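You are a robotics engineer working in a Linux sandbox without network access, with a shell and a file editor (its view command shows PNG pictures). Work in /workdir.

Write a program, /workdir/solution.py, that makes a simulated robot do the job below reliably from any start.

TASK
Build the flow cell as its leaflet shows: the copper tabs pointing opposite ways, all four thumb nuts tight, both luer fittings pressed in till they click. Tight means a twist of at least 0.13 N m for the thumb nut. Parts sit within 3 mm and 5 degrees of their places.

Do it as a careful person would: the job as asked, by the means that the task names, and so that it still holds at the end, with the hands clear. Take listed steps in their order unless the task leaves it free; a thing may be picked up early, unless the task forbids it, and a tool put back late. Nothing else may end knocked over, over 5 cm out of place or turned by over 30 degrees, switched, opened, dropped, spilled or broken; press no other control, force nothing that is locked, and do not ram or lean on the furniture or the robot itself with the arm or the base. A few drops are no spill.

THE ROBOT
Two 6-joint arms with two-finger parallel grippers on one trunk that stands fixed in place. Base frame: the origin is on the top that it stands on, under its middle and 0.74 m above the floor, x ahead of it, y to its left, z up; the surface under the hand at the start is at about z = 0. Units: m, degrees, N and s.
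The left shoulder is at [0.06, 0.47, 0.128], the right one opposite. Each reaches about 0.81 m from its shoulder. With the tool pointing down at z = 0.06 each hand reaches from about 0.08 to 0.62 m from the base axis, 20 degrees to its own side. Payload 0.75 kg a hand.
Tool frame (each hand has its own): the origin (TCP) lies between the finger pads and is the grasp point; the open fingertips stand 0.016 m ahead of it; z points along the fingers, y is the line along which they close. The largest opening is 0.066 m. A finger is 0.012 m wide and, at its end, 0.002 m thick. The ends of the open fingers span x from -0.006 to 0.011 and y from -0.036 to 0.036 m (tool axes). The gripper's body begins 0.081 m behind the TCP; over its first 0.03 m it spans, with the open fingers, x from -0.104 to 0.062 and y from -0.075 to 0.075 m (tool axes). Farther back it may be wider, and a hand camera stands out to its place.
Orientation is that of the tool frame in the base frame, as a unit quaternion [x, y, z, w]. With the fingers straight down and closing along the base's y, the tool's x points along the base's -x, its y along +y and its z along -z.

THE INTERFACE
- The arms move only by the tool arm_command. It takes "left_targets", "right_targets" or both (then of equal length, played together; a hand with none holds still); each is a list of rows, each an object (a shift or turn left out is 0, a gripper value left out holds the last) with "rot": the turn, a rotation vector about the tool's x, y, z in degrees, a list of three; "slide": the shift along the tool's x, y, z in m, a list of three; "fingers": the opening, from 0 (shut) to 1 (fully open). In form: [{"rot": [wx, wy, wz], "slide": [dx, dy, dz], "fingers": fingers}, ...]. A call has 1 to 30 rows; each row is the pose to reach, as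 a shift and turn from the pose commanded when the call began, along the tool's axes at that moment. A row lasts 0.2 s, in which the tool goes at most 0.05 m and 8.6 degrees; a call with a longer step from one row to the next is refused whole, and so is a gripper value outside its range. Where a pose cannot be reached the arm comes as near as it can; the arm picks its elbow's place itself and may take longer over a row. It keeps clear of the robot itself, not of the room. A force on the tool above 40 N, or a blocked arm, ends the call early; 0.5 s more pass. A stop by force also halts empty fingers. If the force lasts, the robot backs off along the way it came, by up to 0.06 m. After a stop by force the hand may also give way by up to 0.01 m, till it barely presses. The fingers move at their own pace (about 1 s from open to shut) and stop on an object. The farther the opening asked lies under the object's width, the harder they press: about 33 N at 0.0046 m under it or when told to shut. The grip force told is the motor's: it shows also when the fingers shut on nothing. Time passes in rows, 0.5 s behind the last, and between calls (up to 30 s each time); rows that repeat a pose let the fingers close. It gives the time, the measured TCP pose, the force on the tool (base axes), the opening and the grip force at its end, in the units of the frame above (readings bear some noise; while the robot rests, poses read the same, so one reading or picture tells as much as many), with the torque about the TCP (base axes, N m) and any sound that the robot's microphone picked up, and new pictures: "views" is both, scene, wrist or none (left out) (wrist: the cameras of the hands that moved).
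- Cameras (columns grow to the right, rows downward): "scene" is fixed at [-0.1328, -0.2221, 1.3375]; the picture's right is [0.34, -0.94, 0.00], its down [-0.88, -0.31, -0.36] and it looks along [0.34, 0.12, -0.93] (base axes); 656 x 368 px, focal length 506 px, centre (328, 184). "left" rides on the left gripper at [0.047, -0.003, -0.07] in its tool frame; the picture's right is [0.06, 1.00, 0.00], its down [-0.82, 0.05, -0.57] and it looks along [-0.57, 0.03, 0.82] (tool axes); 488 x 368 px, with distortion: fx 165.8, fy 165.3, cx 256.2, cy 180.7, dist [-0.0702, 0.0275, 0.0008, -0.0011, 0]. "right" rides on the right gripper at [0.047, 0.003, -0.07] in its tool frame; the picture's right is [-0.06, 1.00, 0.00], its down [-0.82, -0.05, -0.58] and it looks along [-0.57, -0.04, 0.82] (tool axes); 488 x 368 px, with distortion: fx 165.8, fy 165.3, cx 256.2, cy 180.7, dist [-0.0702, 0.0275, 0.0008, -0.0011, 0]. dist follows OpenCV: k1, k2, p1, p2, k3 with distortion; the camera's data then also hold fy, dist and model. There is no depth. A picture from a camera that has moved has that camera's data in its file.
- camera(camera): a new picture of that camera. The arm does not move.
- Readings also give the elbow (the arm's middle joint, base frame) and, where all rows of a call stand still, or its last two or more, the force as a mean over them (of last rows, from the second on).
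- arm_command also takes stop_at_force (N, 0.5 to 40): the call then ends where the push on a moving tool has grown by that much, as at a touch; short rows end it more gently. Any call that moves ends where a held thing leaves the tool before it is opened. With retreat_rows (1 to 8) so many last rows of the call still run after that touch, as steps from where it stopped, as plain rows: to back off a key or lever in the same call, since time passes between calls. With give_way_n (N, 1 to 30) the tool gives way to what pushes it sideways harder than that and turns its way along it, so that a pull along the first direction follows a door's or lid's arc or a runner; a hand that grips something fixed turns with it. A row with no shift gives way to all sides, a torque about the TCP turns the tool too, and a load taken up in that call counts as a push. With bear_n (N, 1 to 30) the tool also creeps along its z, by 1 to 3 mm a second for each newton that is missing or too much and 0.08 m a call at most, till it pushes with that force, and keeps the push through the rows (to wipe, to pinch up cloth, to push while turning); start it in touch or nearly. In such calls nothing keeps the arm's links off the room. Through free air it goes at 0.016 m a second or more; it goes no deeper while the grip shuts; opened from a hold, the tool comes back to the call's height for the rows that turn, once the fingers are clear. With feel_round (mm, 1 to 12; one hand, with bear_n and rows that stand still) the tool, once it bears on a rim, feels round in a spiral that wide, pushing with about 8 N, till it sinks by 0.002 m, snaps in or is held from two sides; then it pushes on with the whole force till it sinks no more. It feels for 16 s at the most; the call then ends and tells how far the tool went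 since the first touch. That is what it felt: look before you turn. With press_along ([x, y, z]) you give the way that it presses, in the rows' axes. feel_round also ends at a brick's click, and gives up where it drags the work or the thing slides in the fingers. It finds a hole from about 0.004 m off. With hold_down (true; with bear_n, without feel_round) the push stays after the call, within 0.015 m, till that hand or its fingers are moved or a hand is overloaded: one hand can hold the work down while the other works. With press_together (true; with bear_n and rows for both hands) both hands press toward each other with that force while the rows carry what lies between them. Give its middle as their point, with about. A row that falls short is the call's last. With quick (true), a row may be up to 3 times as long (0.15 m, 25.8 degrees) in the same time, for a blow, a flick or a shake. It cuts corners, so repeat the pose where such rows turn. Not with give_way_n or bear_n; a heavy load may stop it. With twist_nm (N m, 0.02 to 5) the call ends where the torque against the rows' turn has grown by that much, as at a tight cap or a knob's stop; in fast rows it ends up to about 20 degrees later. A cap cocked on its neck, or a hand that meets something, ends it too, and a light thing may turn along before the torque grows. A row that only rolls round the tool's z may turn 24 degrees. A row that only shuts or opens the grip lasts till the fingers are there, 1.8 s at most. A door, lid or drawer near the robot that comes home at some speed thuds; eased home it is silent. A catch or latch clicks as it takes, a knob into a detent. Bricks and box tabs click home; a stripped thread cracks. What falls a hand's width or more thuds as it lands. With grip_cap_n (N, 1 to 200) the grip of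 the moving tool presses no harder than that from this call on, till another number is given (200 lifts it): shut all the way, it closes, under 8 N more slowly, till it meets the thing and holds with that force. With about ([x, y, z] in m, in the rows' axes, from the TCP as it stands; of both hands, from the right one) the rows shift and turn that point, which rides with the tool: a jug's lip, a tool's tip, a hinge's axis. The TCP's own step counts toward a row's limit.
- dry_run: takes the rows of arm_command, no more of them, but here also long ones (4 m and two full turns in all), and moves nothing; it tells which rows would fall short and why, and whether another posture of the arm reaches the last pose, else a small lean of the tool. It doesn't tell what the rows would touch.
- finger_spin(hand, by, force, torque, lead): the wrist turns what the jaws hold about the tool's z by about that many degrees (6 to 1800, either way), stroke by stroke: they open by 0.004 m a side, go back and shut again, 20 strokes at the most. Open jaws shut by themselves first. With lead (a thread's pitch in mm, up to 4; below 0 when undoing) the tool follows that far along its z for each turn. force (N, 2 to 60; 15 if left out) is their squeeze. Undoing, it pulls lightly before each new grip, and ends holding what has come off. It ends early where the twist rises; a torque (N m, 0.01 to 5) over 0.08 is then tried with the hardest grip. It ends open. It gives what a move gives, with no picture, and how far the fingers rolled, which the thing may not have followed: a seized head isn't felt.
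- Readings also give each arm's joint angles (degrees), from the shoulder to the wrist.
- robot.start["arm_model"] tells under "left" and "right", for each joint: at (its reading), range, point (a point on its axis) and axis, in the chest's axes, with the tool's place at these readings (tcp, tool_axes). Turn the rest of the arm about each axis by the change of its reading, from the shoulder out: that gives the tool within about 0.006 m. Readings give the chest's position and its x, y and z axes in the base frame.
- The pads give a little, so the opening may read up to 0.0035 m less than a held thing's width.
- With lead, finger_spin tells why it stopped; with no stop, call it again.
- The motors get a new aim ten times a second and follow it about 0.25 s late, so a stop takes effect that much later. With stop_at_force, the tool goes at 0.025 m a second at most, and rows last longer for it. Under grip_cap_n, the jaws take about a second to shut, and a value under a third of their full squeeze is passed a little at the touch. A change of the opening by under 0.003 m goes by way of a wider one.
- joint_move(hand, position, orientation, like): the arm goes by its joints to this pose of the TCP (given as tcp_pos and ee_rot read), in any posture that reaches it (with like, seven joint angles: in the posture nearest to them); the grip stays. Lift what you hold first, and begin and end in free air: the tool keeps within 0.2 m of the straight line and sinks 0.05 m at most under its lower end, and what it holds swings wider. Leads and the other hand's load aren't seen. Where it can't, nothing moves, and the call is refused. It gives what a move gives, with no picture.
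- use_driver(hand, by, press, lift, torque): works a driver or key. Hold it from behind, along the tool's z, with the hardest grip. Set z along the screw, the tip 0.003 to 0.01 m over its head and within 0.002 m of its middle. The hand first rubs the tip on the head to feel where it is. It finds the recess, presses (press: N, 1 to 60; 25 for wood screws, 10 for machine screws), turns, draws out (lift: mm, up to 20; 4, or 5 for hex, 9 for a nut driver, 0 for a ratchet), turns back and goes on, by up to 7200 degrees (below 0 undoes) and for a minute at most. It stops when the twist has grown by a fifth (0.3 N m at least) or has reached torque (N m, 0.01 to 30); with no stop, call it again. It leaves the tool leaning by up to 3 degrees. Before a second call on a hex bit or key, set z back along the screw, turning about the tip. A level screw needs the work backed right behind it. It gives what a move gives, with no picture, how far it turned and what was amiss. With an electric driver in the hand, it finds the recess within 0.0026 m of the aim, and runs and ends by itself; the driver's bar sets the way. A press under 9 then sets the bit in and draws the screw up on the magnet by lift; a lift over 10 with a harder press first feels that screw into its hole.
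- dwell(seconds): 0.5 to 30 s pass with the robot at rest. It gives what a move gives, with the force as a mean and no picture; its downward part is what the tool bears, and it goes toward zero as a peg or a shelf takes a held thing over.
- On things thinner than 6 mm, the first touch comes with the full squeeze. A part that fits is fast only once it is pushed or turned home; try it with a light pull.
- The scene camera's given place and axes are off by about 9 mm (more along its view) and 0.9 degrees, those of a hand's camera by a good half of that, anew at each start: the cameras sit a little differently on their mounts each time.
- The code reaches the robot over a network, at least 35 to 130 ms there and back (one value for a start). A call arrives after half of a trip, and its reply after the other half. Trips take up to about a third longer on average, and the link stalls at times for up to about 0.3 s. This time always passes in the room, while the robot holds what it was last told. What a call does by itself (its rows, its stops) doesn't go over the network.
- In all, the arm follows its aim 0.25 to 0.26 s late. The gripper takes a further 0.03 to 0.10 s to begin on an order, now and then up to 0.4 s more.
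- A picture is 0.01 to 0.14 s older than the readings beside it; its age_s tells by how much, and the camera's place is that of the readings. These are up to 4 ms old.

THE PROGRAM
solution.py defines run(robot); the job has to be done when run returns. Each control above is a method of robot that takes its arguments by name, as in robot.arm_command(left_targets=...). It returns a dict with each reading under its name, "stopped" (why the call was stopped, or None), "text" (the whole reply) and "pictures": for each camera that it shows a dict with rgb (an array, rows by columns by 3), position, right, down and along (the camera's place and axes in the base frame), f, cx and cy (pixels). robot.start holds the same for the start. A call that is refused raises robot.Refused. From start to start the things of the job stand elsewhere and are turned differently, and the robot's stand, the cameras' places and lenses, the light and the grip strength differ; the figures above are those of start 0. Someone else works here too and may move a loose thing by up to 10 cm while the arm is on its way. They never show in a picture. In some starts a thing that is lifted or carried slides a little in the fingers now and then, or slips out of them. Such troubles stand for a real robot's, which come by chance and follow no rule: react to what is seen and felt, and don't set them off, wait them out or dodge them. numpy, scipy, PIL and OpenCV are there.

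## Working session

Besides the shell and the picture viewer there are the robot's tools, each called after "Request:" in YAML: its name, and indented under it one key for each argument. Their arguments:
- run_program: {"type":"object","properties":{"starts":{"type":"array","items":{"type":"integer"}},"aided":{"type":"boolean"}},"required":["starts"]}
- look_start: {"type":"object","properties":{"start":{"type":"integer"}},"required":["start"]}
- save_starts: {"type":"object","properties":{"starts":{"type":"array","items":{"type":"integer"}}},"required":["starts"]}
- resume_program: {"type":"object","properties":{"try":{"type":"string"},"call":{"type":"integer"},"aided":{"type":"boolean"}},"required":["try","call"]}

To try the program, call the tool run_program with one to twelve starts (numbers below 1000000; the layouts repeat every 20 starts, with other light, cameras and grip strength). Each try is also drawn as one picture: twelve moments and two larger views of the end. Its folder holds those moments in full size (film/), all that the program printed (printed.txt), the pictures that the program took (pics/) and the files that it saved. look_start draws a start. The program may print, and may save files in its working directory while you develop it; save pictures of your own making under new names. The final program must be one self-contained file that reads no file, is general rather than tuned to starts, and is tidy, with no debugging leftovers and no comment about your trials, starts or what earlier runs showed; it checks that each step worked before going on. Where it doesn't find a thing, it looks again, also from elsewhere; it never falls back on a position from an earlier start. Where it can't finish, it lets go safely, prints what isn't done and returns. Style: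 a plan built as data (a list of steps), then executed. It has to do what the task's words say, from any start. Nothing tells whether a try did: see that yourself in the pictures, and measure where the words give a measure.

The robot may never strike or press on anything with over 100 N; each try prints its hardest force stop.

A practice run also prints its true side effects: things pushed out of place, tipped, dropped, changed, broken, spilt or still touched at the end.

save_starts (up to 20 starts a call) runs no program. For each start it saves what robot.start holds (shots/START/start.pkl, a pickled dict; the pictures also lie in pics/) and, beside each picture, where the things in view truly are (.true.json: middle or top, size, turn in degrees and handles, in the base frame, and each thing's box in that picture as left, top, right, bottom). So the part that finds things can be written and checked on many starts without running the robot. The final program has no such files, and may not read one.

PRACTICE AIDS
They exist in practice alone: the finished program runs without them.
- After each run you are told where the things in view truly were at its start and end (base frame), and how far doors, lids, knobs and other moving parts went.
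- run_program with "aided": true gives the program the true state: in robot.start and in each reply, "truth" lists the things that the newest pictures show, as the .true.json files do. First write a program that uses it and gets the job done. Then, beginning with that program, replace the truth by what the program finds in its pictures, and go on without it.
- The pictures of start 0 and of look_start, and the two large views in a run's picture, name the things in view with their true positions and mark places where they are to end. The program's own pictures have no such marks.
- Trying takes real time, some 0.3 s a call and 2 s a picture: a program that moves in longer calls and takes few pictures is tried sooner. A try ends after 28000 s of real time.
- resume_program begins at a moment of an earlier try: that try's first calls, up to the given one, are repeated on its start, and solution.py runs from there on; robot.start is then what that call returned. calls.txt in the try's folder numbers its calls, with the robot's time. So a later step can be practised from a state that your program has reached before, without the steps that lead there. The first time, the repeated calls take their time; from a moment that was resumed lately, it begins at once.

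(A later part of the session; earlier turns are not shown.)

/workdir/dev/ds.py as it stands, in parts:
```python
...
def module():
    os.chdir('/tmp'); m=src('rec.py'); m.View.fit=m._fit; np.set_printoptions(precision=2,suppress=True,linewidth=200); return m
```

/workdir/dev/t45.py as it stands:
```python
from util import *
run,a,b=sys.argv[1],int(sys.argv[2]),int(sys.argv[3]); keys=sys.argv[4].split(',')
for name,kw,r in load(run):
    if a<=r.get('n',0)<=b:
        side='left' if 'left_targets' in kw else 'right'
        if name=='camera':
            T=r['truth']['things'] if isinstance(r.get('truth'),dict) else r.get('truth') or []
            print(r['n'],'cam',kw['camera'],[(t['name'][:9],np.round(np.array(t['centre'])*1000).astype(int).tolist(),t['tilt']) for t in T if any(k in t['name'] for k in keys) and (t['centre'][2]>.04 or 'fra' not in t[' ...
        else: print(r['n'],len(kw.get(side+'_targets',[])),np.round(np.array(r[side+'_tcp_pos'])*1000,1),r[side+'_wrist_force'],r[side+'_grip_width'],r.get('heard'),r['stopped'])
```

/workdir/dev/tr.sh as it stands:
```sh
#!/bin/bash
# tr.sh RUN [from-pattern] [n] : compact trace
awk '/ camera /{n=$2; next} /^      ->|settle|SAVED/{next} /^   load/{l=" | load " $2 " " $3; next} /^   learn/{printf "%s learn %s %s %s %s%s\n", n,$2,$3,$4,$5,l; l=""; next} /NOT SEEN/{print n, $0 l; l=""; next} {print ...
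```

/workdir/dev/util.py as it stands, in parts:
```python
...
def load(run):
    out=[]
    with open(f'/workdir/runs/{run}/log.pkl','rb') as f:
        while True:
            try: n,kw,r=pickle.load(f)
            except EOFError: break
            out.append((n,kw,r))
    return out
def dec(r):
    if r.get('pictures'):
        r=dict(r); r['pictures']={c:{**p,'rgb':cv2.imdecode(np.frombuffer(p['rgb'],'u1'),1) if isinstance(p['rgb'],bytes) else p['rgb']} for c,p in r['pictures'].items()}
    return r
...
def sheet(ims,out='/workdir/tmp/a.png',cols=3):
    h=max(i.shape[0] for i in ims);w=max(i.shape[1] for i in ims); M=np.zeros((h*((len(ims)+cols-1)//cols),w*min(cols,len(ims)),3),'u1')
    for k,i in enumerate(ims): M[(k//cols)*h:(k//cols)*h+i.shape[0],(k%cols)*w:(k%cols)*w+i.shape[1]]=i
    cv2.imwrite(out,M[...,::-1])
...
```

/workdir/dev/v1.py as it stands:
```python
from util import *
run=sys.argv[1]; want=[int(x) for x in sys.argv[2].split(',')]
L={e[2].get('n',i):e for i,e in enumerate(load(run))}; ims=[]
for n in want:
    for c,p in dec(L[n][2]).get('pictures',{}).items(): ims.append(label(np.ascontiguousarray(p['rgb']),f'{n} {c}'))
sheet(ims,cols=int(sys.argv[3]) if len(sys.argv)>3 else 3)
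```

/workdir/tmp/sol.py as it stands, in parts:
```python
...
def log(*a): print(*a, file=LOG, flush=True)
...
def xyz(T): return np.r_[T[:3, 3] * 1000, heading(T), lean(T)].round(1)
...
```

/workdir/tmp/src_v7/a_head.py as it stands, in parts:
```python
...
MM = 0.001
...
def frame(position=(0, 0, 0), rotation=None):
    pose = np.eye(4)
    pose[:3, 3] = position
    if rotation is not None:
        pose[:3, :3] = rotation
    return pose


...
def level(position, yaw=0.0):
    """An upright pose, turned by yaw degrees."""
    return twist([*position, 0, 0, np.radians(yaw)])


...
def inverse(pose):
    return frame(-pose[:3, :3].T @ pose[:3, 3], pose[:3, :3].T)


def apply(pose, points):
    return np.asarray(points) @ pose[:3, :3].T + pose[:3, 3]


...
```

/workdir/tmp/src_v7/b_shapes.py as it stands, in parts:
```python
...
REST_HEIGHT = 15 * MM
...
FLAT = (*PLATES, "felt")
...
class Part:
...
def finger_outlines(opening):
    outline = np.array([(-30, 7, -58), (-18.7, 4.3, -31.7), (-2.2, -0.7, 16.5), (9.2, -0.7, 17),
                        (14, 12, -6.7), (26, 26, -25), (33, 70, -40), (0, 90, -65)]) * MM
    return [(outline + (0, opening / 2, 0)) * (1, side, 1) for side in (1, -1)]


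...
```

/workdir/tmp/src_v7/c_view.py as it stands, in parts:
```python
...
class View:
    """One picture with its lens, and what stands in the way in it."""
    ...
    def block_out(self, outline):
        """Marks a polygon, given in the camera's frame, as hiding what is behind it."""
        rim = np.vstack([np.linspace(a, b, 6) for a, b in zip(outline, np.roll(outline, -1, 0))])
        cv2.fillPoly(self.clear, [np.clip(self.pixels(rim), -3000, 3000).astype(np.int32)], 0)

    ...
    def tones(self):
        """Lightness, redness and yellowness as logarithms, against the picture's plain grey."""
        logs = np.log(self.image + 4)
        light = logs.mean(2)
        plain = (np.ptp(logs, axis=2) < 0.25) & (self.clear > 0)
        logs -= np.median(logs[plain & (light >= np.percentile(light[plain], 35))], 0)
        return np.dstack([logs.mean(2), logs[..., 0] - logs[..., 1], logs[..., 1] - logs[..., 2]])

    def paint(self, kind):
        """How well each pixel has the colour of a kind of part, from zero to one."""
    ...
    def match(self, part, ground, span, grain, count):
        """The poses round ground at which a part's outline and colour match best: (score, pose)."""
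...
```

```bash
cd /workdir; grep -n "STEP\|TROUBLE\|candidate\|spot\|CHOICE\|CHECK\|DROP" runs/037_start403/trace.txt | cut -c1-170 | sed -n 1,110p
```

```text
1:STEP calibrate right attempt 0 call 0
7:STEP calibrate left attempt 0 call 5
13:STEP locate cell attempt 0 call 10
15:   candidate cell 0.75 [292.  -43.    0.  163.6   0. ]
21:STEP stack copper attempt 0 call 14
23:   candidate copper 0.76 [139.  257.   15.  101.1   0. ]
24:   candidate copper 0.74 [ 301.  -343.    15.   -69.5    0. ]
25:CHOICE copper right 2.11 tilt 35 [ 301.  -343.    15.   -69.5    0. ] call 16
27:   spot copper [ 301.  -343.    15.   -69.5    0. ] [(0.63, [294.0, -346.0, -73.0])]
30:CHOICE copper right 2.11 tilt 35 [ 292.6 -341.6   14.8  -72.2    0.1] call 19
62:STEP bed_down copper attempt 0 call 40
64:   CHECK copper 1.0 0.38 [-0.8  0.1  1.   0.3 -0.2  0. ]
69:STEP stack graphite attempt 0 call 41
71:   candidate graphite 0.74 [ 175.  -253.    15.   109.6    0. ]
72:   candidate graphite 0.5 [340.  161.   15.  101.7   0. ]
73:CHOICE graphite right 1.9 tilt 35 [ 175.  -253.    15.   109.6    0. ] call 43
75:   spot graphite [ 175.  -253.    15.   109.6    0. ] [(0.62, [170.0, -250.0, 107.0])]
78:CHOICE graphite right 1.96 tilt 35 [ 170.4 -248.3   14.8  107.7    0.1] call 46
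110:STEP bed_down graphite attempt 0 call 66
112:   CHECK graphite 0.96 0.47 [ 0.8  0.2  0.1 -0.2  0.3  0.1]
117:STEP stack gasket attempt 0 call 67
119:   candidate gasket 0.83 [316.  287.   15.  101.7   0. ]
120:   candidate gasket 0.82 [247.  149.   15.  101.7   0. ]
121:CHOICE gasket left 1.57 tilt 35 [316.  287.   15.  101.7   0. ] call 69
123:   spot gasket [316.  287.   15.  101.7   0. ] [(0.78, [304.0, 310.0, 100.0]), (0.58, [241.0, 187.0, 100.0])]
126:CHOICE gasket left 1.58 tilt 35 [305.8 293.5  15.5 101.    0.1] call 71
160:STEP bed_down gasket attempt 0 call 93
162:   CHECK gasket 1.0 0.57 [-1.1 -0.3  1.3  0.7  0.2 -0.1]
167:STEP stack frame attempt 0 call 94
169:   candidate frame 0.79 [ 262.  -223.    15.   109.6    0. ]
170:   candidate frame 0.78 [157.  134.   15.  101.7   0. ]
171:CHOICE frame right 1.15 tilt 0 [ 262.  -223.    15.   109.6    0. ] call 96
173:   spot frame [ 262.  -223.    15.   109.6    0. ] [(0.77, [257.0, -220.0, 107.0])]
176:CHOICE frame right 1.14 tilt 0 [ 256.6 -220.9   15.   107.8    0. ] call 98
209:STEP bed_down frame attempt 0 call 119
211:   CHECK frame 1.0 0.72 [ 0.4  0.2  0.3 -0.3  1.1  0.1]
216:STEP stack membrane attempt 0 call 120
218:   candidate membrane 0.81 [ 217.  -373.    15.   109.6    0. ]
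219:CHOICE membrane right 1.84 tilt 35 [ 217.  -373.    15.   109.6    0. ] call 122
221:   spot membrane [ 217.  -373.    15.   109.6    0. ] [(0.85, [204.0, -368.0, 107.0])]
224:CHOICE membrane right 1.86 tilt 35 [ 205.2 -367.7   15.2  107.7    0.1] call 124
255:STEP bed_down membrane attempt 0 call 144
257:   CHECK membrane 0.96 0.42 [ 0.   0.4  1.8  0.  -0.6  0.8]
262:STEP stack frame attempt 0 call 145
263:CHOICE frame left 0.82 tilt 0 [157.  134.   15.  101.7   0. ] call 145
265:   spot frame [157.  134.   15.  101.7   0. ] []
267:   spot frame [157.  134.   15.  101.7   0. ] []
269:   candidate frame 0.63 [157.  134.   15.  101.7   0. ]
270:CHOICE frame left 0.82 tilt 0 [157.  134.   15.  101.7   0. ] call 152
272:   spot frame [157.  134.   15.  101.7   0. ] []
274:   spot frame [157.  134.   15.  101.7   0. ] []
276:   candidate frame 0.48 [157.  134.   15.  101.7   0. ]
278:   candidate frame 0.48 [157.  134.   15.  101.7   0. ]
281:   candidate frame 0.48 [157.  134.   15.  101.7   0. ]
286:   candidate frame 0.48 [157.  134.   15.  101.7   0. ]
289:   candidate frame 0.48 [157.  134.   15.  101.7   0. ]
291:   candidate frame 0.48 [151.2 139.9  15.  101.7   0. ]
297:   candidate frame 0.47 [157.  134.   15.  101.7   0. ]
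299:CHOICE frame left 0.82 tilt 0 [151.2 139.9  15.  101.7   0. ] call 185
301:   spot frame [151.2 139.9  15.  101.7   0. ] []
303:   spot frame [151.2 139.9  15.  101.7   0. ] []
321:TROUBLE stack frame no frame is to be seen
325:STEP stack frame attempt 1 call 219
327:   candidate frame 0.78 [157.  134.   15.  101.7   0. ]
328:CHOICE frame left 0.82 tilt 0 [157.  134.   15.  101.7   0. ] call 221
330:   spot frame [157.  134.   15.  101.7   0. ] []
332:   spot frame [157.  134.   15.  101.7   0. ] []
334:   candidate frame 0.63 [157.  134.   15.  101.7   0. ]
335:CHOICE frame left 0.82 tilt 0 [157.  134.   15.  101.7   0. ] call 227
337:   spot frame [157.  134.   15.  101.7   0. ] []
339:   spot frame [157.  134.   15.  101.7   0. ] []
341:   candidate frame 0.48 [157.  134.   15.  101.7   0. ]
343:   candidate frame 0.48 [157.  134.   15.  101.7   0. ]
346:   candidate frame 0.48 [157.  134.   15.  101.7   0. ]
351:   candidate frame 0.48 [157.  134.   15.  101.7   0. ]
354:   candidate frame 0.48 [157.  134.   15.  101.7   0. ]
356:   candidate frame 0.47 [148.2 139.9  15.  101.7   0. ]
362:   candidate frame 0.47 [157.  134.   15.  101.7   0. ]
364:CHOICE frame left 0.82 tilt 0 [157.  134.   15.  101.7   0. ] call 260
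366:   spot frame [157.  134.   15.  101.7   0. ] []
368:   spot frame [157.  134.   15.  101.7   0. ] []
386:TROUBLE stack frame no frame is to be seen
390:STEP stack frame attempt 2 call 294
392:   candidate frame 0.78 [157.  134.   15.  101.7   0. ]
393:CHOICE frame left 0.82 tilt 0 [157.  134.   15.  101.7   0. ] call 296
395:   spot frame [157.  134.   15.  101.7   0. ] []
397:   spot frame [157.  134.   15.  101.7   0. ] []
399:   candidate frame 0.63 [157.  134.   15.  101.7   0. ]
400:CHOICE frame left 0.82 tilt 0 [157.  134.   15.  101.7   0. ] call 302
402:   spot frame [157.  134.   15.  101.7   0. ] []
404:   spot frame [157.  134.   15.  101.7   0. ] []
406:   candidate frame 0.48 [157.  134.   15.  101.7   0. ]
408:   candidate frame 0.48 [157.  134.   15.  101.7   0. ]
411:   candidate frame 0.48 [157.  134.   15.  101.7   0. ]
416:   candidate frame 0.48 [157.  134.   15.  101.7   0. ]
419:   candidate frame 0.48 [157.  134.   15.  101.7   0. ]
421:   candidate frame 0.47 [151.2 139.9  15.  101.7   0. ]
427:   candidate frame 0.47 [157.  134.   15.  101.7   0. ]
429:CHOICE frame left 0.82 tilt 0 [157.  134.   15.  101.7   0. ] call 335
431:   spot frame [157.  134.   15.  101.7   0. ] []
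433:   spot frame [157.  134.   15.  101.7   0. ] []
451:TROUBLE stack frame no frame is to be seen
455:STEP stack frame attempt 3 call 369
457:   candidate frame 0.78 [157.  134.   15.  101.7   0. ]
458:CHOICE frame left 0.82 tilt 0 [157.  134.   15.  101.7   0. ] call 371
460:   spot frame [157.  134.   15.  101.7   0. ] []
462:   spot frame [157.  134.   15.  101.7   0. ] []
464:   candidate frame 0.63 [157.  134.   15.  101.7   0. ]
465:CHOICE frame left 0.82 tilt 0 [157.  134.   15.  101.7   0. ] call 377
467:   spot frame [157.  134.   15.  101.7   0. ] []
```

```bash
cd /workdir; sed -n 262,270p runs/037_start403/trace.txt | cut -c1-200; grep -n " camera " runs/037_start403/trace.txt | sed -n 1,200p | awk -F: '$1>=262 && $1<=304' | cut -c1-100; cd dev; python3 v1.py 037_start403 148,150,152 3; cat ds.py | head -60; grep -n "def restore" -A25 *.py | head -60
```

```text
STEP stack frame attempt 0 call 145
CHOICE frame left 0.82 tilt 0 [157.  134.   15.  101.7   0. ] call 145
   # 148 camera left
   spot frame [157.  134.   15.  101.7   0. ] []
   # 150 camera left
   spot frame [157.  134.   15.  101.7   0. ] []
   # 152 camera scene
   candidate frame 0.63 [157.  134.   15.  101.7   0. ]
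CHOICE frame left 0.82 tilt 0 [157.  134.   15.  101.7   0. ] call 152
264:   # 148 camera left
266:   # 150 camera left
268:   # 152 camera scene
271:   # 154 camera left
273:   # 156 camera left
275:   # 158 camera scene
277:   # 160 camera scene
279:   # 161 camera right
280:   # 163 camera scene
282:   # 164 camera right
283:   # 166 camera right
284:   # 168 camera right
285:   # 170 camera scene
287:   # 171 camera right
288:   # 174 camera scene
290:   # 175 camera left
292:   # 177 camera scene
293:   # 178 camera left
294:   # 180 camera left
295:   # 182 camera left
296:   # 184 camera scene
298:   # 185 camera left
300:   # 187 camera left
302:   # 189 camera left
304:   # 191 camera scene
from util import *
import zlib,glob
def records(m,run,what):
    L={e[2].get('n',i):e[2] for i,e in enumerate(load(run))}
    alltruth=[]
    for r in L.values():
        if r.get('truth'): alltruth+=[p for p in m.truth_parts(r['truth']) if p.pose[2,3]<.017]
    f=open(f'/workdir/tmp/ds/{run}.pkl','rb')
    while True:
        try: e=pickle.load(f)
        except Exception: return
        if e[0]!=what: continue
        n,c=e[1]['tag']; v=m.View(dec(L[n])['pictures'][c]); v.pose=e[1]['pose']; v.covers=e[1]['covers']
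        v.clear=np.frombuffer(zlib.decompress(e[1]['clear']),'u1').reshape(v.clear.shape).astype('f4')
        yield n,c,v,e[2:],m.truth_parts(L[n]['truth']),alltruth
def part(m,p):
    return m.Cell(p[0],p[1],1.0,[m.Part(*q) for q in p[2]]) if p[2] is not None else m.Part(p[0],p[1])
def runs(): return [os.path.basename(f)[:-4] for f in sorted(glob.glob('/workdir/tmp/ds/*.pkl'))]
def module():
    os.chdir('/tmp'); m=src('rec.py'); m.View.fit=m._fit; np.set_printoptions(precision=2,suppress=True,linewidth=200); return m
e2lib.py:119:def restore(robot, path):
e2lib.py-120-    state = pickle.load(open(path, "rb")); arms = []
e2lib.py-121-    for d in state["arms"]:
e2lib.py-122-        a = Arm.__new__(Arm); a.__dict__.update(d); a.robot = robot; a.chain = Chain.__new__(Chain); a.chain.__dict__.update(d["chain"]); a.load = d["load"] and Part(*d["load"]); arms.append(a)
e2lib.py-123-    return arms, Cell("cell", state["cell"][0], [Part(*p) for p in state["cell"][1]]), [Part(*p) for p in state["parts"]]
--
rec.py:72:def restore(robot, run, call):
rec.py-73-    e, done = pickle.load(open(f"/workdir/runs/{run}/state{call}.pkl", "rb")); robot.n = call
rec.py-74-    b = _dec(e, {}, robot); b.done = done
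rec.py-75-    for a in b.arms: a.reply = {"stopped": None, a.side + "_wrist_force": [0, 0, 0]}
rec.py-76-    return b
rec.py-77-RESUME = None
rec.py-78-def resumed(robot):
rec.py-79-    b = restore(robot, *RESUME[:2]); b.__dict__.setdefault("tried", [])
rec.py-80-    for a in b.arms: a.__dict__.setdefault("adrift", False)
rec.py-81-    return b
rec.py-82-def resume_steps(b, steps):
rec.py-83-    if not RESUME: return 0, steps
rec.py-84-    done = steps.index(RESUME[3]) if len(RESUME) > 3 else b.done
rec.py-85-    return done, steps[:done + (RESUME[2] if len(RESUME) > 2 else 99)]
rec.py-86-def all_truth(b):
rec.py-87-    for t in things(b.robot.truth or []): log("      truth", t["name"], t["centre"], t["yaw"], t["tilt"], t["foot_top_z"])
rec.py-88-def trouble_hook(b, done):
rec.py-89-    save(b, done)
rec.py-90-    if b.robot.truth:
rec.py-91-        b.robot.camera(camera="scene"); log("      truth:", [(KIND.get(t["name"], t["name"]), np.round(np.array(t["centre"]) * 1000).astype(int).tolist(), t["yaw"], t["tilt"]) for t in things(b.robot.truth) if t["foot_top_z"][0] < 0.02 or t["tilt"] > 2])
rec.py-92-def end_hook(b):
rec.py-93-    if b.robot.truth: b.robot.camera(camera="scene"); all_truth(b)
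```

View /workdir/tmp/a.png

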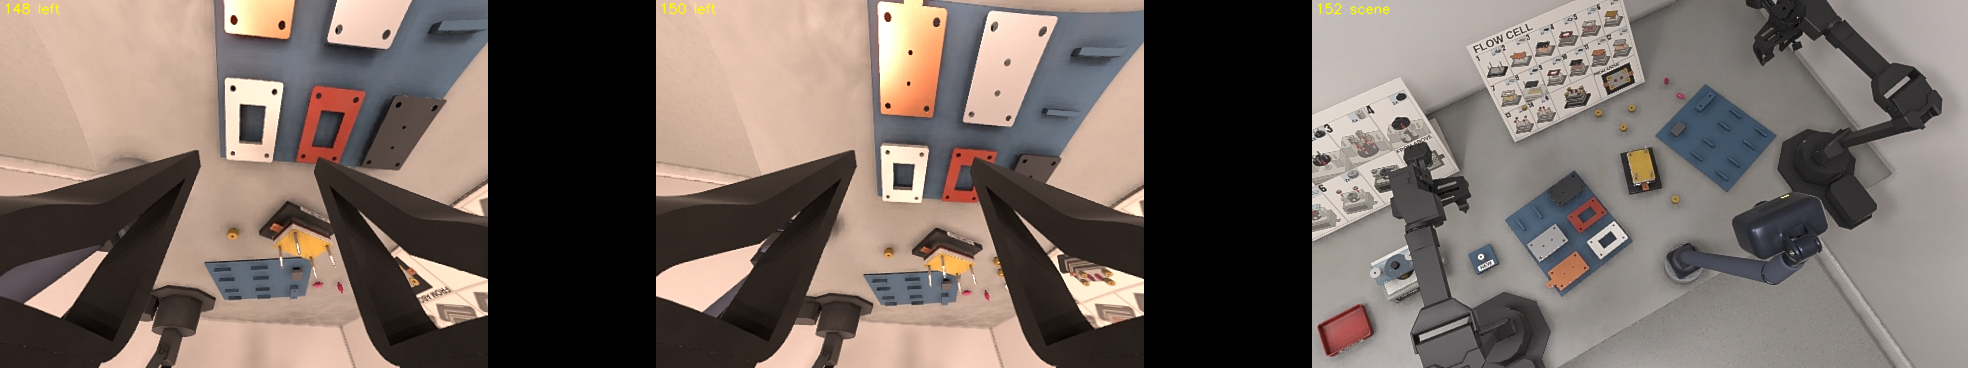

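```bash
cd /workdir/dev; cat > t46.py <<'E'
from util import *
import ds
M=ds.module(); globals().update({k:v for k,v in vars(M).items() if not k.startswith('_') and k not in('load',)})
L={e[2].get('n',i):e for i,e in enumerate(load('037_start403'))}
ims=[]
for n in (148,150):
    r=dec(L[n][2]); v=View(r['pictures']['left'])
    for o in finger_outlines(r['left_grip_width']): 
        side='left'; read=frame(r[side+'_tcp_pos'],Rotation.from_quat(r[side+'_ee_rot']).as_matrix()); v.block_out(apply(inverse(v.pose)@read,o))
    g=level((0.157,0.134,REST_HEIGHT))
    for k in FLAT:
        print(n,k,[(round(float(s),2),xyz(p)[[0,1,3]].round().tolist()) for s,p in v.match(Part(k,g),g,0.05,2.5*MM,1)])
    for y,x in ((140,240),(90,240),(200,210),(100,150),(30,360)): print((y,x),v.rgb[y,x],v.tones[y,x])
    ims.append((np.dstack([v.paint('frame')]*3)*255).astype('u1'))
sheet(ims,cols=2)
E
python3 t46.py; ls /workdir/tmp/ds | wc -l; ls /workdir/dev
```

```text
12
build.py
c1.py
c10.py
c11.py
c12.py
c2.py
c3.py
c4.py
c5.py
c6.py
c7.py
c8.py
c9.py
dr.sh
drop.py
drop2.py
ds.py
dump.py
e1.py
e10.py
e11.py
e12.py
e2.py
e2lib.py
e3.py
e4.py
e5.py
e6.py
e7.py
e8.py
e9.py
ed.py
f2.py
fits.py
k1.py
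k2.py
kin0.py
l1.py
lint.py
m1.py
m2.py
m3.py
m4.py
m5.py
m6.py
m7.py
m8.py
mont.py
p1.py
q1.py
q3.py
r1.py
r2.py
r3.py
r4.py
rec.py
replay.py
scn.py
selfmap.py
steps.py
t1.py
t10.py
t11.py
t12.py
t13.py
t14.py
t15.py
t16.py
t17.py
t18.py
t18l.py
t19.py
t2.py
t20.py
t21.py
t22.py
t23.py
t24.py
t25.py
t26.py
t27.py
t28.py
t29.py
t3.py
t30.py
t31.py
t32.py
t33.py
t34.py
t35.py
t4.py
t40.py
t41.py
t42.py
t43.py
t44.py
t45.py
t46.py
t5.py
t6.py
t7.py
t8.py
t9.py
tp.py
tr.sh
util.py
v1.py
v2.py
vis0.py
xarm.py
xbase.py
xlib.py
zoom.pyTraceback (most recent call last):
  File "/workdir/dev/t46.py", line 8, in <module>
    for o in finger_outlines(r['left_grip_width']):
                             ~^^^^^^^^^^^^^^^^^^^
KeyError: 'left_grip_width'
```

```bash
cd /workdir/dev; sed -i "s/finger_outlines(r\['left_grip_width'\])/finger_outlines(FULL_OPENING)/; s/read=frame(r\[side+'_tcp_pos'\],Rotation.from_quat(r\[side+'_ee_rot'\]).as_matrix())/q=L[n-1][2]; read=frame(q[side+'_tcp_pos'],Rotation.from_quat(q[side+'_ee_rot']).as_matrix())/" t46.py; python3 t46.py; ls -la /workdir/tmp/ds
```

```text
148 copper [(0.28, [154.0, 126.0, 99.0])]
148 graphite [(0.39, [152.0, 126.0, 100.0])]
148 gasket [(0.3, [152.0, 126.0, 100.0])]
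148 frame [(0.26, [137.0, 154.0, 93.0])]
148 membrane [(0.33, [152.0, 126.0, 100.0])]
148 end plate [(0.32, [154.0, 184.0, 13.0])]
148 felt [(0.88, [152.0, 129.0, 97.0])]
(140, 240) [58 46 41] [-0.63  0.21  0.18]
(90, 240) [255 244 218] [0.71 0.06 0.19]
(200, 210) [190 162 147] [0.35 0.17 0.18]
(100, 150) [208 177 157] [0.43 0.17 0.2 ]
(30, 360) [246 210 193] [0.61 0.17 0.16]
150 copper [(0.27, [154.0, 124.0, 99.0])]
150 graphite [(0.28, [147.0, 122.0, 100.0])]
150 gasket [(0.26, [154.0, 124.0, 100.0])]
150 frame [(0.29, [152.0, 126.0, 100.0])]
150 membrane [(0.25, [152.0, 132.0, 100.0])]
150 end plate [(0.2, [152.0, 126.0, 100.0])]
150 felt [(0.84, [152.0, 126.0, 97.0])]
(140, 240) [75 74 80] [-0.51 -0.01  0.  ]
(90, 240) [255 195 134] [0.36 0.24 0.44]
(200, 210) [196 167 145] [0.25 0.13 0.21]
(100, 150) [217 184 165] [0.36 0.13 0.18]
(30, 360) [255 221 204] [0.54 0.11 0.16]
total 8804
drwxr-xr-x  2 agent agent    4096 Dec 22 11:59 .
drwxr-xr-x 10 agent agent    4096 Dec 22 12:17 ..
-rw-r--r--  1 agent agent 1548448 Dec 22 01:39 025_start41.pkl
-rw-r--r--  1 agent agent 1042380 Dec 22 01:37 025_start43.pkl
-rw-r--r--  1 agent agent  234449 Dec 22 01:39 025_start46.pkl
-rw-r--r--  1 agent agent  514352 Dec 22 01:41 025_start47.pkl
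-rw-r--r--  1 agent agent  843705 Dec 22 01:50 025_start49.pkl
-rw-r--r--  1 agent agent  852412 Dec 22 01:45 025_start50.pkl
-rw-r--r--  1 agent agent 1050821 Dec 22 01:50 025_start52.pkl
-rw-r--r--  1 agent agent  356188 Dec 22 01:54 025_start54.pkl
-rw-r--r--  1 agent agent  484920 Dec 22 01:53 025_start55.pkl
-rw-r--r--  1 agent agent  851429 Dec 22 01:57 025_start56.pkl
-rw-r--r--  1 agent agent  326392 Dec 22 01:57 025_start57.pkl
-rw-r--r--  1 agent agent  877438 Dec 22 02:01 025_start59.pkl
```

```bash
cd /workdir/dev; ls /workdir/runs/*/log.pkl | wc -l; cat util.py | head -40; cat > t47.py <<'E'
from util import *
import ds,glob
M=ds.module(); globals().update({k:v for k,v in vars(M).items() if not k.startswith('_') and k not in('load',)})
def ch(l): return np.array([l[...,0]-l[...,1], l[...,1]-l[...,2]])
runs=[p.split('/')[-2] for p in sorted(glob.glob('/workdir/runs/03[237]*/log.pkl'))]
for run in runs:
    L=load(run); st=dec(L[0][2]); out=run[4:]+' '
    for c in ('scene','left','right'):
        v=View(st['pictures'][c]); logs=np.log(v.image+4); c0=ch(np.median((logs-logs.mean(2,keepdims=True)).reshape(-1,3),0))
        ests=[]
        es=[e for e in L[1:] if c in e[2].get('pictures',{})]
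        for e in es[::max(len(es)//12,1)]:
            v=View(dec(e[2])['pictures'][c]); logs=np.log(v.image+4)
            ests.append((ch(logs[100,100])-v.tones[100,100,1:]))
        d=np.linalg.norm(np.array(ests)-c0,axis=1)
        out+=f'| {c[0]} {c0[0]:5.2f} {c0[1]:5.2f} d {np.median(d):.2f} {d.max():.2f} '
    print(out)
E
python3 t47.py
```

```text
73
import pickle,cv2,numpy as np,os,sys
def load(run):
    out=[]
    with open(f'/workdir/runs/{run}/log.pkl','rb') as f:
        while True:
            try: n,kw,r=pickle.load(f)
            except EOFError: break
            out.append((n,kw,r))
    return out
def dec(r):
    if r.get('pictures'):
        r=dict(r); r['pictures']={c:{**p,'rgb':cv2.imdecode(np.frombuffer(p['rgb'],'u1'),1) if isinstance(p['rgb'],bytes) else p['rgb']} for c,p in r['pictures'].items()}
    return r
def src(*names):
    import glob,types
    m=types.ModuleType('sol'); sys.modules['sol']=m
    code=''.join(open(f).read() for f in sorted(glob.glob('/workdir/src/*.py')))+''.join(open('/workdir/dev/'+n).read() for n in names)
    open('/workdir/tmp/sol.py','w').write(code); exec(compile(code,'/workdir/tmp/sol.py','exec'),m.__dict__); return m
def draw(v,items,S=500,pad=12,gamma=1,box=None):
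    U=[v.pixels(E[:,:3]@T[:3,:3].T+T[:3,3]) for T,E in items]
    if box is None:
        A=np.vstack(U); x0,y0=np.maximum(A.min(0)-pad,0).astype(int); x1,y1=(A.max(0)+pad).astype(int)
    else: x0,y0,x1,y1=box
    c=v.rgb[y0:y1,x0:x1]
    if c.size==0: c=v.rgb; x0=y0=0
    c=((c/255.)**gamma*255).astype('u1'); S=S/max(c.shape[:2])
    im=cv2.resize(c,None,fx=S,fy=S,interpolation=cv2.INTER_CUBIC)
    for k,uv in enumerate(U):
        for u in np.clip(uv,-999,999): cv2.circle(im,tuple(np.round(((u-(x0,y0)+.5)*S-.5)*16).astype(int).tolist()),12,[(0,255,0),(0,0,255),(255,0,255),(0,255,255)][k%4],-1,cv2.LINE_AA,4)
    return im
def label(im,t): im=np.ascontiguousarray(im); cv2.putText(im,t,(3,13),0,.45,(255,255,0),1,cv2.LINE_AA); return im
def sheet(ims,out='/workdir/tmp/a.png',cols=3):
    h=max(i.shape[0] for i in ims);w=max(i.shape[1] for i in ims); M=np.zeros((h*((len(ims)+cols-1)//cols),w*min(cols,len(ims)),3),'u1')
    for k,i in enumerate(ims): M[(k//cols)*h:(k//cols)*h+i.shape[0],(k%cols)*w:(k%cols)*w+i.shape[1]]=i
    cv2.imwrite(out,M[...,::-1])
def fits(run):
    F=[]; f=open(f'/workdir/runs/{run}/fits.pkl','rb')
    while True:
        try: F.append(pickle.load(f))
        except EOFError: return F
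start228 | s  0.04  0.07 d 0.00 0.00 | l  0.01  0.03 d 0.01 0.01 | r -0.02 -0.01 d 0.01 0.01 
start303 | s  0.02  0.03 d 0.00 0.00 | l  0.05  0.05 d 0.01 0.01 | r  0.06  0.05 d 0.01 0.01 
start403 | s  0.04  0.02 d 0.00 0.00 | l  0.16  0.11 d 0.08 0.30 | r  0.09  0.03 d 0.01 0.01 
start405 | s  0.08  0.09 d 0.00 0.00 | l  0.06  0.03 d 0.01 0.01 | r  0.04  0.08 d 0.01 0.04 
start407 | s -0.01 -0.01 d 0.00 0.00 | l -0.03  0.00 d 0.01 0.01 | r -0.11 -0.04 d 0.01 0.01 
start411 | s  0.03  0.02 d 0.01 0.01 | l  0.02  0.03 d 0.01 0.02 | r  0.01  0.01 d 0.01 0.01 
start412 | s  0.05  0.03 d 0.00 0.00 | l  0.09  0.08 d 0.01 0.01 | r  0.03  0.03 d 0.01 0.01 
start413 | s  0.02  0.09 d 0.00 0.00 | l  0.05  0.09 d 0.01 0.12 | r  0.10  0.12 d 0.02 0.06 
start414 | s  0.03 -0.02 d 0.00 0.00 | l  0.01 -0.00 d 0.01 0.02 | r -0.01 -0.05 d 0.01 0.01 
start415 | s -0.04 -0.01 d 0.00 0.00 | l -0.02 -0.03 d 0.01 0.01 | r -0.03 -0.06 d 0.01 0.01 
start416 | s  0.02 -0.03 d 0.00 0.00 | l -0.03 -0.05 d 0.01 0.01 | r  0.05 -0.02 d 0.01 0.01 
start417 | s -0.02 -0.02 d 0.00 0.00 | l  0.03  0.01 d 0.01 0.01 | r  0.04 -0.00 d 0.01 0.02 
start418 | s  0.04  0.02 d 0.00 0.00 | l  0.05  0.04 d 0.01 0.01 | r  0.00  0.03 d 0.01 0.01 
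start419 | s  0.06  0.02 d 0.00 0.00 | l  0.10  0.06 d 0.01 0.04 | r  0.05  0.03 d 0.01 0.06 
```

```bash
cd /workdir; sed -n 1,71p dev/rec.py | cut -c1-220; cat dev/build.py; grep -n "TROUBLE" runs/037_start415/trace.txt | cut -c1-150
```

```text
# ---- dev only
import pickle, sys, time
np.set_printoptions(precision=1, suppress=True, linewidth=200)
LOG = open("trace.txt", "w")
FITS = open("fits.pkl", "wb")
def log(*a): print(*a, file=LOG, flush=True)
def show(T):
    x = untwist(T); return np.r_[x[:3] * 1000, np.degrees(x[3:])].round(1)
def xyz(T): return np.r_[T[:3, 3] * 1000, heading(T), lean(T)].round(1)
T0, SPENT = time.time(), {}
_fit, _init = View.fit, View.__init__
def _init2(s, picture):
    _init(s, picture); s.tag = picture.get("tag")
def _fit2(s, pose, shape, spread, *a, **k):
    f = _fit(s, pose, shape, spread, *a, **k)
    E = shape(inverse(f.pose)[:3, 3]); E = E[s.shows(apply(f.pose, E[None, :, :3]))[0] & (E[:, 6] > 0)]
    pickle.dump((s.tag, getattr(getattr(shape, "__self__", None), "kind", "other"), pose, f.pose, E.astype("f4"), f.support, 100 * f.shown), FITS); FITS.flush()
    return f
View.fit, View.__init__ = _fit2, _init2
class Recorder:
    def __init__(s, robot):
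        s.robot, s.start, s.Refused, s.calls = robot, robot.start, robot.Refused, []
        s.file = open("log.pkl", "wb"); s.n = s.base = s._c = s.clock = 0; s.truth = robot.start.get("truth")
        s.dump("start", {}, robot.start)
    def dump(s, name, kw, r):
        for c, p in (r.get("pictures") or {}).items(): p["tag"] = (s.n, c)
        r = dict(r, n=s.n)
        if r.get("pictures"):
            r["pictures"] = {c: {**p, "rgb": cv2.imencode(".png", np.asarray(p["rgb"]))[1].tobytes()} for c, p in r["pictures"].items()}
        pickle.dump((name, kw, r), s.file); s.file.flush()
    def __getattr__(s, name):
        def f(**kw):
            t = time.time(); r = getattr(s.robot, name)(**kw); e = SPENT.setdefault(name, [0, 0]); e[0] += 1; e[1] += time.time() - t; s.n += 1; s.dump(name, kw, r); s.clock = r.get("clock", getattr(s, "_c", 0)); s._c = 
            if r.get("truth"): s.truth = r["truth"]
            extra = [l for l in r["text"].split("\n") if l and not l.startswith(("left_", "right_", "chest", "clock", "pictures", "left joints", "right joints", "truth", "stops so far"))]
            if name == "camera": log("   #", s.n, "camera", kw["camera"])
            elif r.get("stopped") or extra: log("   #", s.n, name, "|".join(extra)[:600])
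            return r
        return f
KIND = {"copper collector": "copper", "graphite electrode": "graphite", "flow frame": "frame", "membrane plate": "membrane", "carbon felt block": "felt", "thumb nut": "nut", "cell base": "cell", "luer fitting": "luer"}
def things(tr): return tr["things"] if isinstance(tr, dict) else tr
def truth_parts(tr):
    out = []
    for t in things(tr):
        k = KIND.get(t["name"], t["name"]); T = level((*t["centre"][:2], t["foot_top_z"][0]), t["yaw"])
        if k == "copper": T = T @ frame((-0.01, 0, 0))
        out.append(Cell(k, T) if k == "cell" else Part(k, T))
    return out
def near_truth(robot, T, kind=None, r=0.07):
    for t in things(robot.truth or []):
        if np.hypot(*(np.array(t["centre"][:2]) - T[:2, 3])) < r and (kind is None or KIND.get(t["name"], t["name"]) in (kind, "cell")): log("      truth", t["name"], t["centre"], t["yaw"], t["tilt"], t["foot_top_z"])
def _enc(o, memo):
    if isinstance(o, (Recorder, View)): return ("@", None, type(o).__name__, None)
    if type(o).__name__ in ("Part", "Cell", "Arm", "Chain", "Builder", "Choice"):
        if id(o) in memo: return ("@", id(o), None, None)
        memo.add(id(o)); return ("@", id(o), type(o).__name__, _enc({k: v for k, v in o.__dict__.items() if k != "reply"}, memo))
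    if isinstance(o, dict): return ("@d", [(_enc(k, memo), _enc(v, memo)) for k, v in o.items()])
    if isinstance(o, (list, tuple)): return ("@l" if isinstance(o, list) else "@t", [_enc(x, memo) for x in o])
    return o
def _dec(o, memo, robot):
    if not isinstance(o, tuple): return o
    if o[0] == "@d": return dict((_dec(k, memo, robot), _dec(v, memo, robot)) for k, v in o[1])
    if o[0] in ("@l", "@t"): return (list if o[0] == "@l" else tuple)(_dec(x, memo, robot) for x in o[1])
    if o[1] is None: return robot if o[2] == "Recorder" else None
    if o[2] is None: return memo[o[1]]
    c = globals()[o[2]]; x = memo[o[1]] = c.__new__(c); x.__dict__.update(_dec(o[3], memo, robot)); return x
def save(b, done=0):
    n = b.robot.n
    pickle.dump((_enc(b, set()), done), open(f"state{n}.pkl", "wb"))
    log("SAVED", n, "clock", b.robot.clock, "real", round(time.time() - T0), "cpu", round(time.process_time()), {k: (v[0], round(v[1])) for k, v in SPENT.items()})
import sys,glob
code=''.join(open(f).read() for f in sorted(glob.glob('/workdir/src/*.py')))
if sys.argv[1:]==['final']:
    code=''.join(l for l in code.splitlines(True) if not l.rstrip().endswith('#dev'))
else:
    code=code.replace('builder = Builder(robot)','builder = resumed(robot) if RESUME else Builder(robot)')
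    code+=''.join(open('/workdir/dev/'+n).read() if n.endswith('.py') else n+'\n' for n in ['rec.py']+sys.argv[1:])
open('/workdir/solution.py','w').write(code); compile(code,'solution.py','exec'); print(len(code.splitlines()),'lines')
65:TROUBLE stack copper no copper stays in sight
110:TROUBLE stack copper no copper stays in sight
```

```bash
cd /workdir; bash dev/tr.sh 037_start415 | awk '/STEP stack copper/{c++} c>=1' | grep -v "miss\|dip\|truth\|width\|at grip\|down\|colour" | awk '/STEP stack copper attempt 0/{p=1} /STEP bed_down/{p=0} p' | cut -c1-130 | head -70
```

```text
STEP stack copper attempt 0 call 14
 candidate copper 0.78 [208. 188. 15. 88.4 0. ]
 candidate copper 0.75 [ 331. -424. 15. -94.7 0. ]
CHOICE copper left 2.21 tilt 35 [208. 188. 15. 88.4 0. ] call 16
 spot copper [208. 188. 15. 88.4 0. ] [(0.71, [203.0, 200.0, 89.0])]
18 learn copper 1.0 1.0 innov
CHOICE copper right 2.25 tilt 35 [203.2 187.5 15.3 89. 0.2] call 18
 spot copper [203.2 187.5 15.3 89. 0.2] [(0.74, [201.0, 185.0, 89.0])]
21 learn copper 0.98 1.0 innov
CHOICE copper left 2.26 tilt 35 [202.2 191.8 14.8 89.4 0.1] call 21
 spot copper [202.2 191.8 14.8 89.4 0.1] [(0.77, [202.0, 187.0, 89.0])]
24 learn copper 1.0 1.0 innov
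CHOICE copper right 2.25 tilt 35 [203. 187. 15.1 89. 0.1] call 24
 spot copper [203. 187. 15.1 89. 0.1] [(0.74, [203.0, 192.0, 89.0])]
27 learn copper 0.98 1.0 innov
CHOICE copper left 2.25 tilt 35 [202.8 192.2 14.8 89.1 0. ] call 27
 spot copper [202.8 192.2 14.8 89.1 0. ] [(0.79, [203.0, 187.0, 89.0])]
30 learn copper 0.99 1.0 innov
CHOICE copper right 2.25 tilt 35 [202.8 187. 15. 88.7 0. ] call 30
 spot copper [202.8 187. 15. 88.7 0. ] [(0.75, [203.0, 192.0, 89.0])]
33 learn copper 0.96 1.0 innov
CHOICE copper left 2.25 tilt 35 [202.6 192. 14.9 89.3 0.1] call 33
 spot copper [202.6 192. 14.9 89.3 0.1] [(0.79, [203.0, 187.0, 89.0])]
36 learn copper 1.0 1.0 innov
CHOICE copper right 2.24 tilt 35 [202.5 186.9 15. 88.6 0. ] call 36
 spot copper [202.5 186.9 15. 88.6 0. ] [(0.77, [202.0, 192.0, 89.0])]
39 learn copper 0.97 1.0 innov
TROUBLE stack copper no copper stays in sight
STEP stack copper attempt 1 call 40
CHOICE copper left 2.25 tilt 35 [202.8 192.3 14.9 89.3 0.1] call 40
 spot copper [202.8 192.3 14.9 89.3 0.1] [(0.79, [203.0, 187.0, 89.0])]
43 learn copper 1.0 1.0 innov
CHOICE copper right 2.24 tilt 35 [202.5 186.8 15.1 88.8 0. ] call 43
 spot copper [202.5 186.8 15.1 88.8 0. ] [(0.76, [202.0, 192.0, 89.0])]
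46 learn copper 0.97 1.0 innov
CHOICE copper left 2.24 tilt 35 [202.8 192.2 15.2 89.1 0. ] call 46
 spot copper [202.8 192.2 15.2 89.1 0. ] [(0.79, [203.0, 187.0, 89.0])]
49 learn copper 1.0 1.0 innov
CHOICE copper right 2.25 tilt 35 [202.4 187.1 15. 88.7 0. ] call 49
 spot copper [202.4 187.1 15. 88.7 0. ] [(0.76, [202.0, 192.0, 89.0])]
52 learn copper 0.95 1.0 innov
CHOICE copper left 2.25 tilt 35 [202.6 191.9 15. 89.2 0. ] call 52
 spot copper [202.6 191.9 15. 89.2 0. ] [(0.8, [203.0, 187.0, 89.0])]
55 learn copper 1.0 1.0 innov
CHOICE copper right 2.24 tilt 35 [202.5 186.8 15. 88.7 0. ] call 55
 spot copper [202.5 186.8 15. 88.7 0. ] [(0.77, [202.0, 192.0, 89.0])]
58 learn copper 0.97 1.0 innov
CHOICE copper left 2.25 tilt 35 [202.7 191.9 14.9 89.3 0. ] call 58
 spot copper [202.7 191.9 14.9 89.3 0. ] [(0.79, [203.0, 187.0, 89.0])]
61 learn copper 1.0 1.0 innov
CHOICE copper right 2.25 tilt 35 [202.7 187.1 14.9 88.7 0.1] call 61
 spot copper [202.7 187.1 14.9 88.7 0.1] [(0.76, [203.0, 192.0, 89.0])]
64 learn copper 0.98 1.0 innov
TROUBLE stack copper no copper stays in sight
STEP stack copper attempt 2 call 65
CHOICE copper left 2.25 tilt 35 [202.8 192.2 14.9 89.2 0. ] call 65
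 spot copper [202.8 192.2 14.9 89.2 0. ] [(0.79, [203.0, 187.0, 89.0])]
68 learn copper 1.0 1.0 innov
CHOICE copper left 2.25 tilt 35 [202.8 187. 15.1 88.9 0. ] call 68
71 learn copper 0.98 0.96 innov
74 learn copper 0.98 1.0 innov
81 learn cell 0.79 0.95 innov | load 0.85 0.87
83 learn cell 0.93 0.53 innov | load 0.87 0.87
87 learn cell 0.93 0.56 innov | load 0.88 0.87
90 learn cell 0.92 0.5 innov | load 0.87 0.88
 CHECK copper 0.99 0.41 [ 0.3 -0.1 0.4 0.3 -1.1 -0.6]
STEP stack graphite attempt 0 call 94
 candidate graphite 0.74 [ 250. -298. 15. 86.1 0. ]
 candidate graphite 0.69 [385. 62. 15. 86.1 0. ]
CHOICE graphite right 1.68 tilt 35 [ 250. -298. 15. 86.1 0. ] call 96
```

```bash
cd /workdir; bash dev/tr.sh 037_start414 | awk '/STEP inlay felt attempt 0/{p=1} /STEP inlay felt attempt 2/{p=0} p' | grep -v "truth:" | cut -c1-150 | head -75; cd dev; python3 t45.py 037_start414 195 243 felt | cut -c1-140
```

```text
STEP inlay felt attempt 0 call 187
 candidate felt 0.61 [ 433.8 -387.1 15. 85.3 0. ]
CHOICE felt right 0.46 tilt 0 [ 433.8 -387.1 15. 85.3 0. ] call 189
 spot felt [ 433.8 -387.1 15. 85.3 0. ] [(0.69, [431.0, -383.0, 90.0])]
191 learn felt 0.96 1.0 innov
CHOICE felt right 0.47 tilt 0 [ 431.4 -382.5 14.9 88.6 0. ] call 191
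193 learn felt 0.96 1.0 innov
 pat 0.012 [1. 0.6 0.7] 16.9
 width 0.026 26.1
 pinch [ 0.4 1.2 1. -0.1 0.1 -0.2] 1.5
 width 0.0255 25.8
 pinch [-0.2 0.7 -0.3 -0.1 0.1 0. ] 2.1
215 learn cell 0.91 1.0 innov | load 0.96 0.64
217 learn cell 0.99 0.73 innov | load 0.96 0.64
219 learn frame 0.99 0.35 innov | load 0.93 0.64
222 learn frame 1.0 0.36 innov | load 1.0 0.64
 miss [-0.3 -0.5 1. -0.1 -0.3 0.5] [-0.4, 1.2, 2.4]
 tips 3.8277759107104776
 dip 0 [0. 0.]
 grope 0.5 1.0
224 learn frame 0.96 0.3 innov | load 1.0 0.61
 miss [-0.8 -0.1 -0.4 -1.6 0.6 -0.4] [-2.9, -1.3, 13.5]
 dip 1 [0.3 0. ]
 grope 0.7 1.0
226 learn frame 0.96 0.3 innov | load 1.0 0.64
 miss [-0.2 0.4 -0.8 0.8 -7.3 0.1] [-3.3, -3.0, 15.1]
 dip 2 [ 0.4 -0.6]
 grope 0.59 1.0
228 learn frame 1.0 0.36 innov | load 1.0 0.66
 miss [ 3.2 0.1 -1.6 0.6 0.5 -1.2] [-2.1, -3.0, 18.0]
 dip 3 [-0.5 0.2]
 grope 0.69 1.0
230 learn frame 0.99 0.3 innov | load 1.0 0.68
 miss [-0.9 1.2 -0. 0.8 -1. 0.4] [-1.1, -1.3, 15.5]
 dip 4 [-1.2 -0.8]
232 learn frame 0.99 0.31 innov | load 0.88 0.59
 miss [-0.7 -0.3 -1. 0.3 -0.1 0.1] [-0.4, -1.0, 16.4]
 dip 5 [ 0.4 -1.1]
 grope 0.68 1.0
234 learn frame 1.0 0.33 innov | load 1.0 0.64
 miss [-1. 0.3 2.5 0.4 -5.8 0.3] [-1.8, -1.2, 16.0]
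 dip 6 [0. 0.2]
 grope 0.57 1.0
236 learn frame 0.99 0.39 innov | load 1.0 0.61
 miss [ 3. 0.6 -0.5 0.2 1.5 -0.2] [-1.6, -3.7, 28.2]
 dip 7 [-1.5 -1.8]
238 learn frame 0.98 0.36 innov | load 1.0 0.61
 miss [ 2.6 0.6 -0.7 0.6 -0.4 -0. ] [1.2, 1.0, 10.3]
TROUBLE inlay felt the felt won't go in
STEP inlay felt attempt 1 call 239
242 NOT SEEN cell 0.64 1.0 | load 1.0 0.61
242 NOT SEEN cell 0.63 1.0
242 NOT SEEN cell 0.43 1.0
242 NOT SEEN cell 0.29 0.25
244 NOT SEEN cell 0.54 0.94 | load 1.0 0.61
244 NOT SEEN cell 0.57 0.94
244 NOT SEEN cell 0.56 0.49
244 NOT SEEN cell 0.28 0.41
246 NOT SEEN cell 0.56 1.0 | load 1.0 0.61
246 NOT SEEN cell 0.56 1.0
246 NOT SEEN cell 0.47 0.31
246 NOT SEEN cell 0.43 0.49
248 NOT SEEN cell 0.48 1.0 | load 0.96 0.61
248 NOT SEEN cell 0.47 1.0
248 NOT SEEN cell 0.32 0.74
248 NOT SEEN cell 0.42 0.54
TROUBLE inlay felt the base isn't where it was
195 11 [ 439.1 -368.2   46.4] [0.4, 0.1, 2.4] 0.038 None None
196 1 [ 439.  -368.2   45.5] [1.0, -0.8, 2.6] 0.012 None None
197 3 [ 438.2 -367.9   58.9] [0.6, 0.0, -3.6] 0.012 None None
198 11 [ 438.9 -367.9   52.1] [1.9, -0.1, 2.0] 0.012 None None
199 4 [ 439.7 -367.6   49.2] [1.6, 0.1, 2.3] 0.012 None None
200 4 [ 439.4 -367.8   44.5] [0.8, 0.2, 1.6] 0.012 None None
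201 4 [ 439.1 -367.9   40.8] [0.8, 0.0, 2.9] 0.012 None None
202 4 [ 439.5 -367.7   39.4] [-0.6, 0.0, 8.3] 0.0123 None None
203 4 [ 440.  -367.6   39.1] [-1.1, -0.5, 16.9] 0.0123 None None
204 3 [ 439.8 -367.3   53.9] [0.7, 0.0, -2.8] 0.0117 None None
205 1 [ 440.8 -367.    55.1] [3.6, 0.0, -2.4] 0.0378 None None
206 11 [ 438.4 -368.4   35.7] [-1.2, 1.3, 1.3] 0.0378 None None
207 1 [ 437.8 -368.6   35. ] [-2.2, -0.5, 1.5] 0.026 None None
208 1 [ 437.1 -368.7   34.3] [-2.2, -1.2, 1.6] 0.0389 None None
209 11 [ 440.5 -368.7   37.1] [0.5, 0.3, 3.2] 0.0389 None None
210 11 [ 438.5 -368.1   36.6] [0.5, -0.7, 2.6] 0.0389 None None
211 1 [ 438.3 -368.    36.3] [-0.5, 0.6, 2.1] 0.0255 None None
212 7 [ 437.7 -367.5   75.8] [1.7, -0.1, -2.4] 0.0255 None None
213 cam right [('carbon fe', [439, -374, 59], 6)]
214 16 [ 132.5 -127.6  157.2] [-0.6, -5.0, -1.7] 0.0255 None None
215 cam right [('carbon fe', [140, -138, 141], 6)]
216 6 [ 133.4 -230.3  128.1] [-1.0, 0.2, 2.5] 0.0255 None None
217 cam right [('carbon fe', [141, -240, 112], 6)]
218 3 [ 133.9 -230.9   95.9] [-0.7, 0.7, 1.6] 0.0255 None None
219 cam right [('carbon fe', [141, -241, 80], 5)]
220 11 [ 135.  -229.9   78.4] [-1.9, 0.3, 2.7] 0.0254 None None
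221 11 [ 131.9 -230.2   78.2] [-0.4, 1.2, 2.4] 0.0254 None None
222 cam right [('carbon fe', [138, -240, 62], 5)]
223 14 [ 133.3 -229.7   68.8] [-2.9, -1.3, 13.5] 0.0254 None None
224 cam right [('carbon fe', [139, -240, 53], 5)]
225 14 [ 134.7 -229.6   68. ] [-3.3, -3.0, 15.1] 0.0254 None None
226 cam right [('carbon fe', [140, -239, 51], 7)]
227 14 [ 139.2 -228.7   67.4] [-2.1, -3.0, 18.0] 0.0254 None None
228 cam right [('carbon fe', [141, -238, 52], 5)]
229 14 [ 135.6 -228.2   68.4] [-1.1, -1.3, 15.5] 0.026 None None
230 cam right [('carbon fe', [138, -238, 54], 2)]
231 14 [ 136.4 -229.5   67. ] [-0.4, -1.0, 16.4] 0.0253 None None
232 cam right [('carbon fe', [139, -240, 52], 1)]
233 14 [ 137.8 -229.1   67.1] [-1.8, -1.2, 16.0] 0.0253 None None
234 cam right [('carbon fe', [140, -239, 53], 3)]
235 14 [ 141.  -227.    66.2] [-1.6, -3.7, 28.2] 0.0253 None None
236 cam right [('carbon fe', [141, -238, 53], 1)]
237 14 [ 139.2 -227.6   66.2] [1.2, 1.0, 10.3] 0.0252 None None
238 cam right [('carbon fe', [140, -238, 53], 4)]
239 cam scene [('carbon fe', [140, -238, 53], 4)]
240 cam right [('carbon fe', [140, -238, 53], 4)]
241 9 [ 161.2 -118.2  156.9] [-1.0, -6.4, -3.2] 0.0252 None None
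242 cam right [('carbon fe', [164, -130, 144], 3)]
243 7 [ 205.5 -273.5  161.2] [3.2, 4.3, 0.2] 0.0252 None None
```

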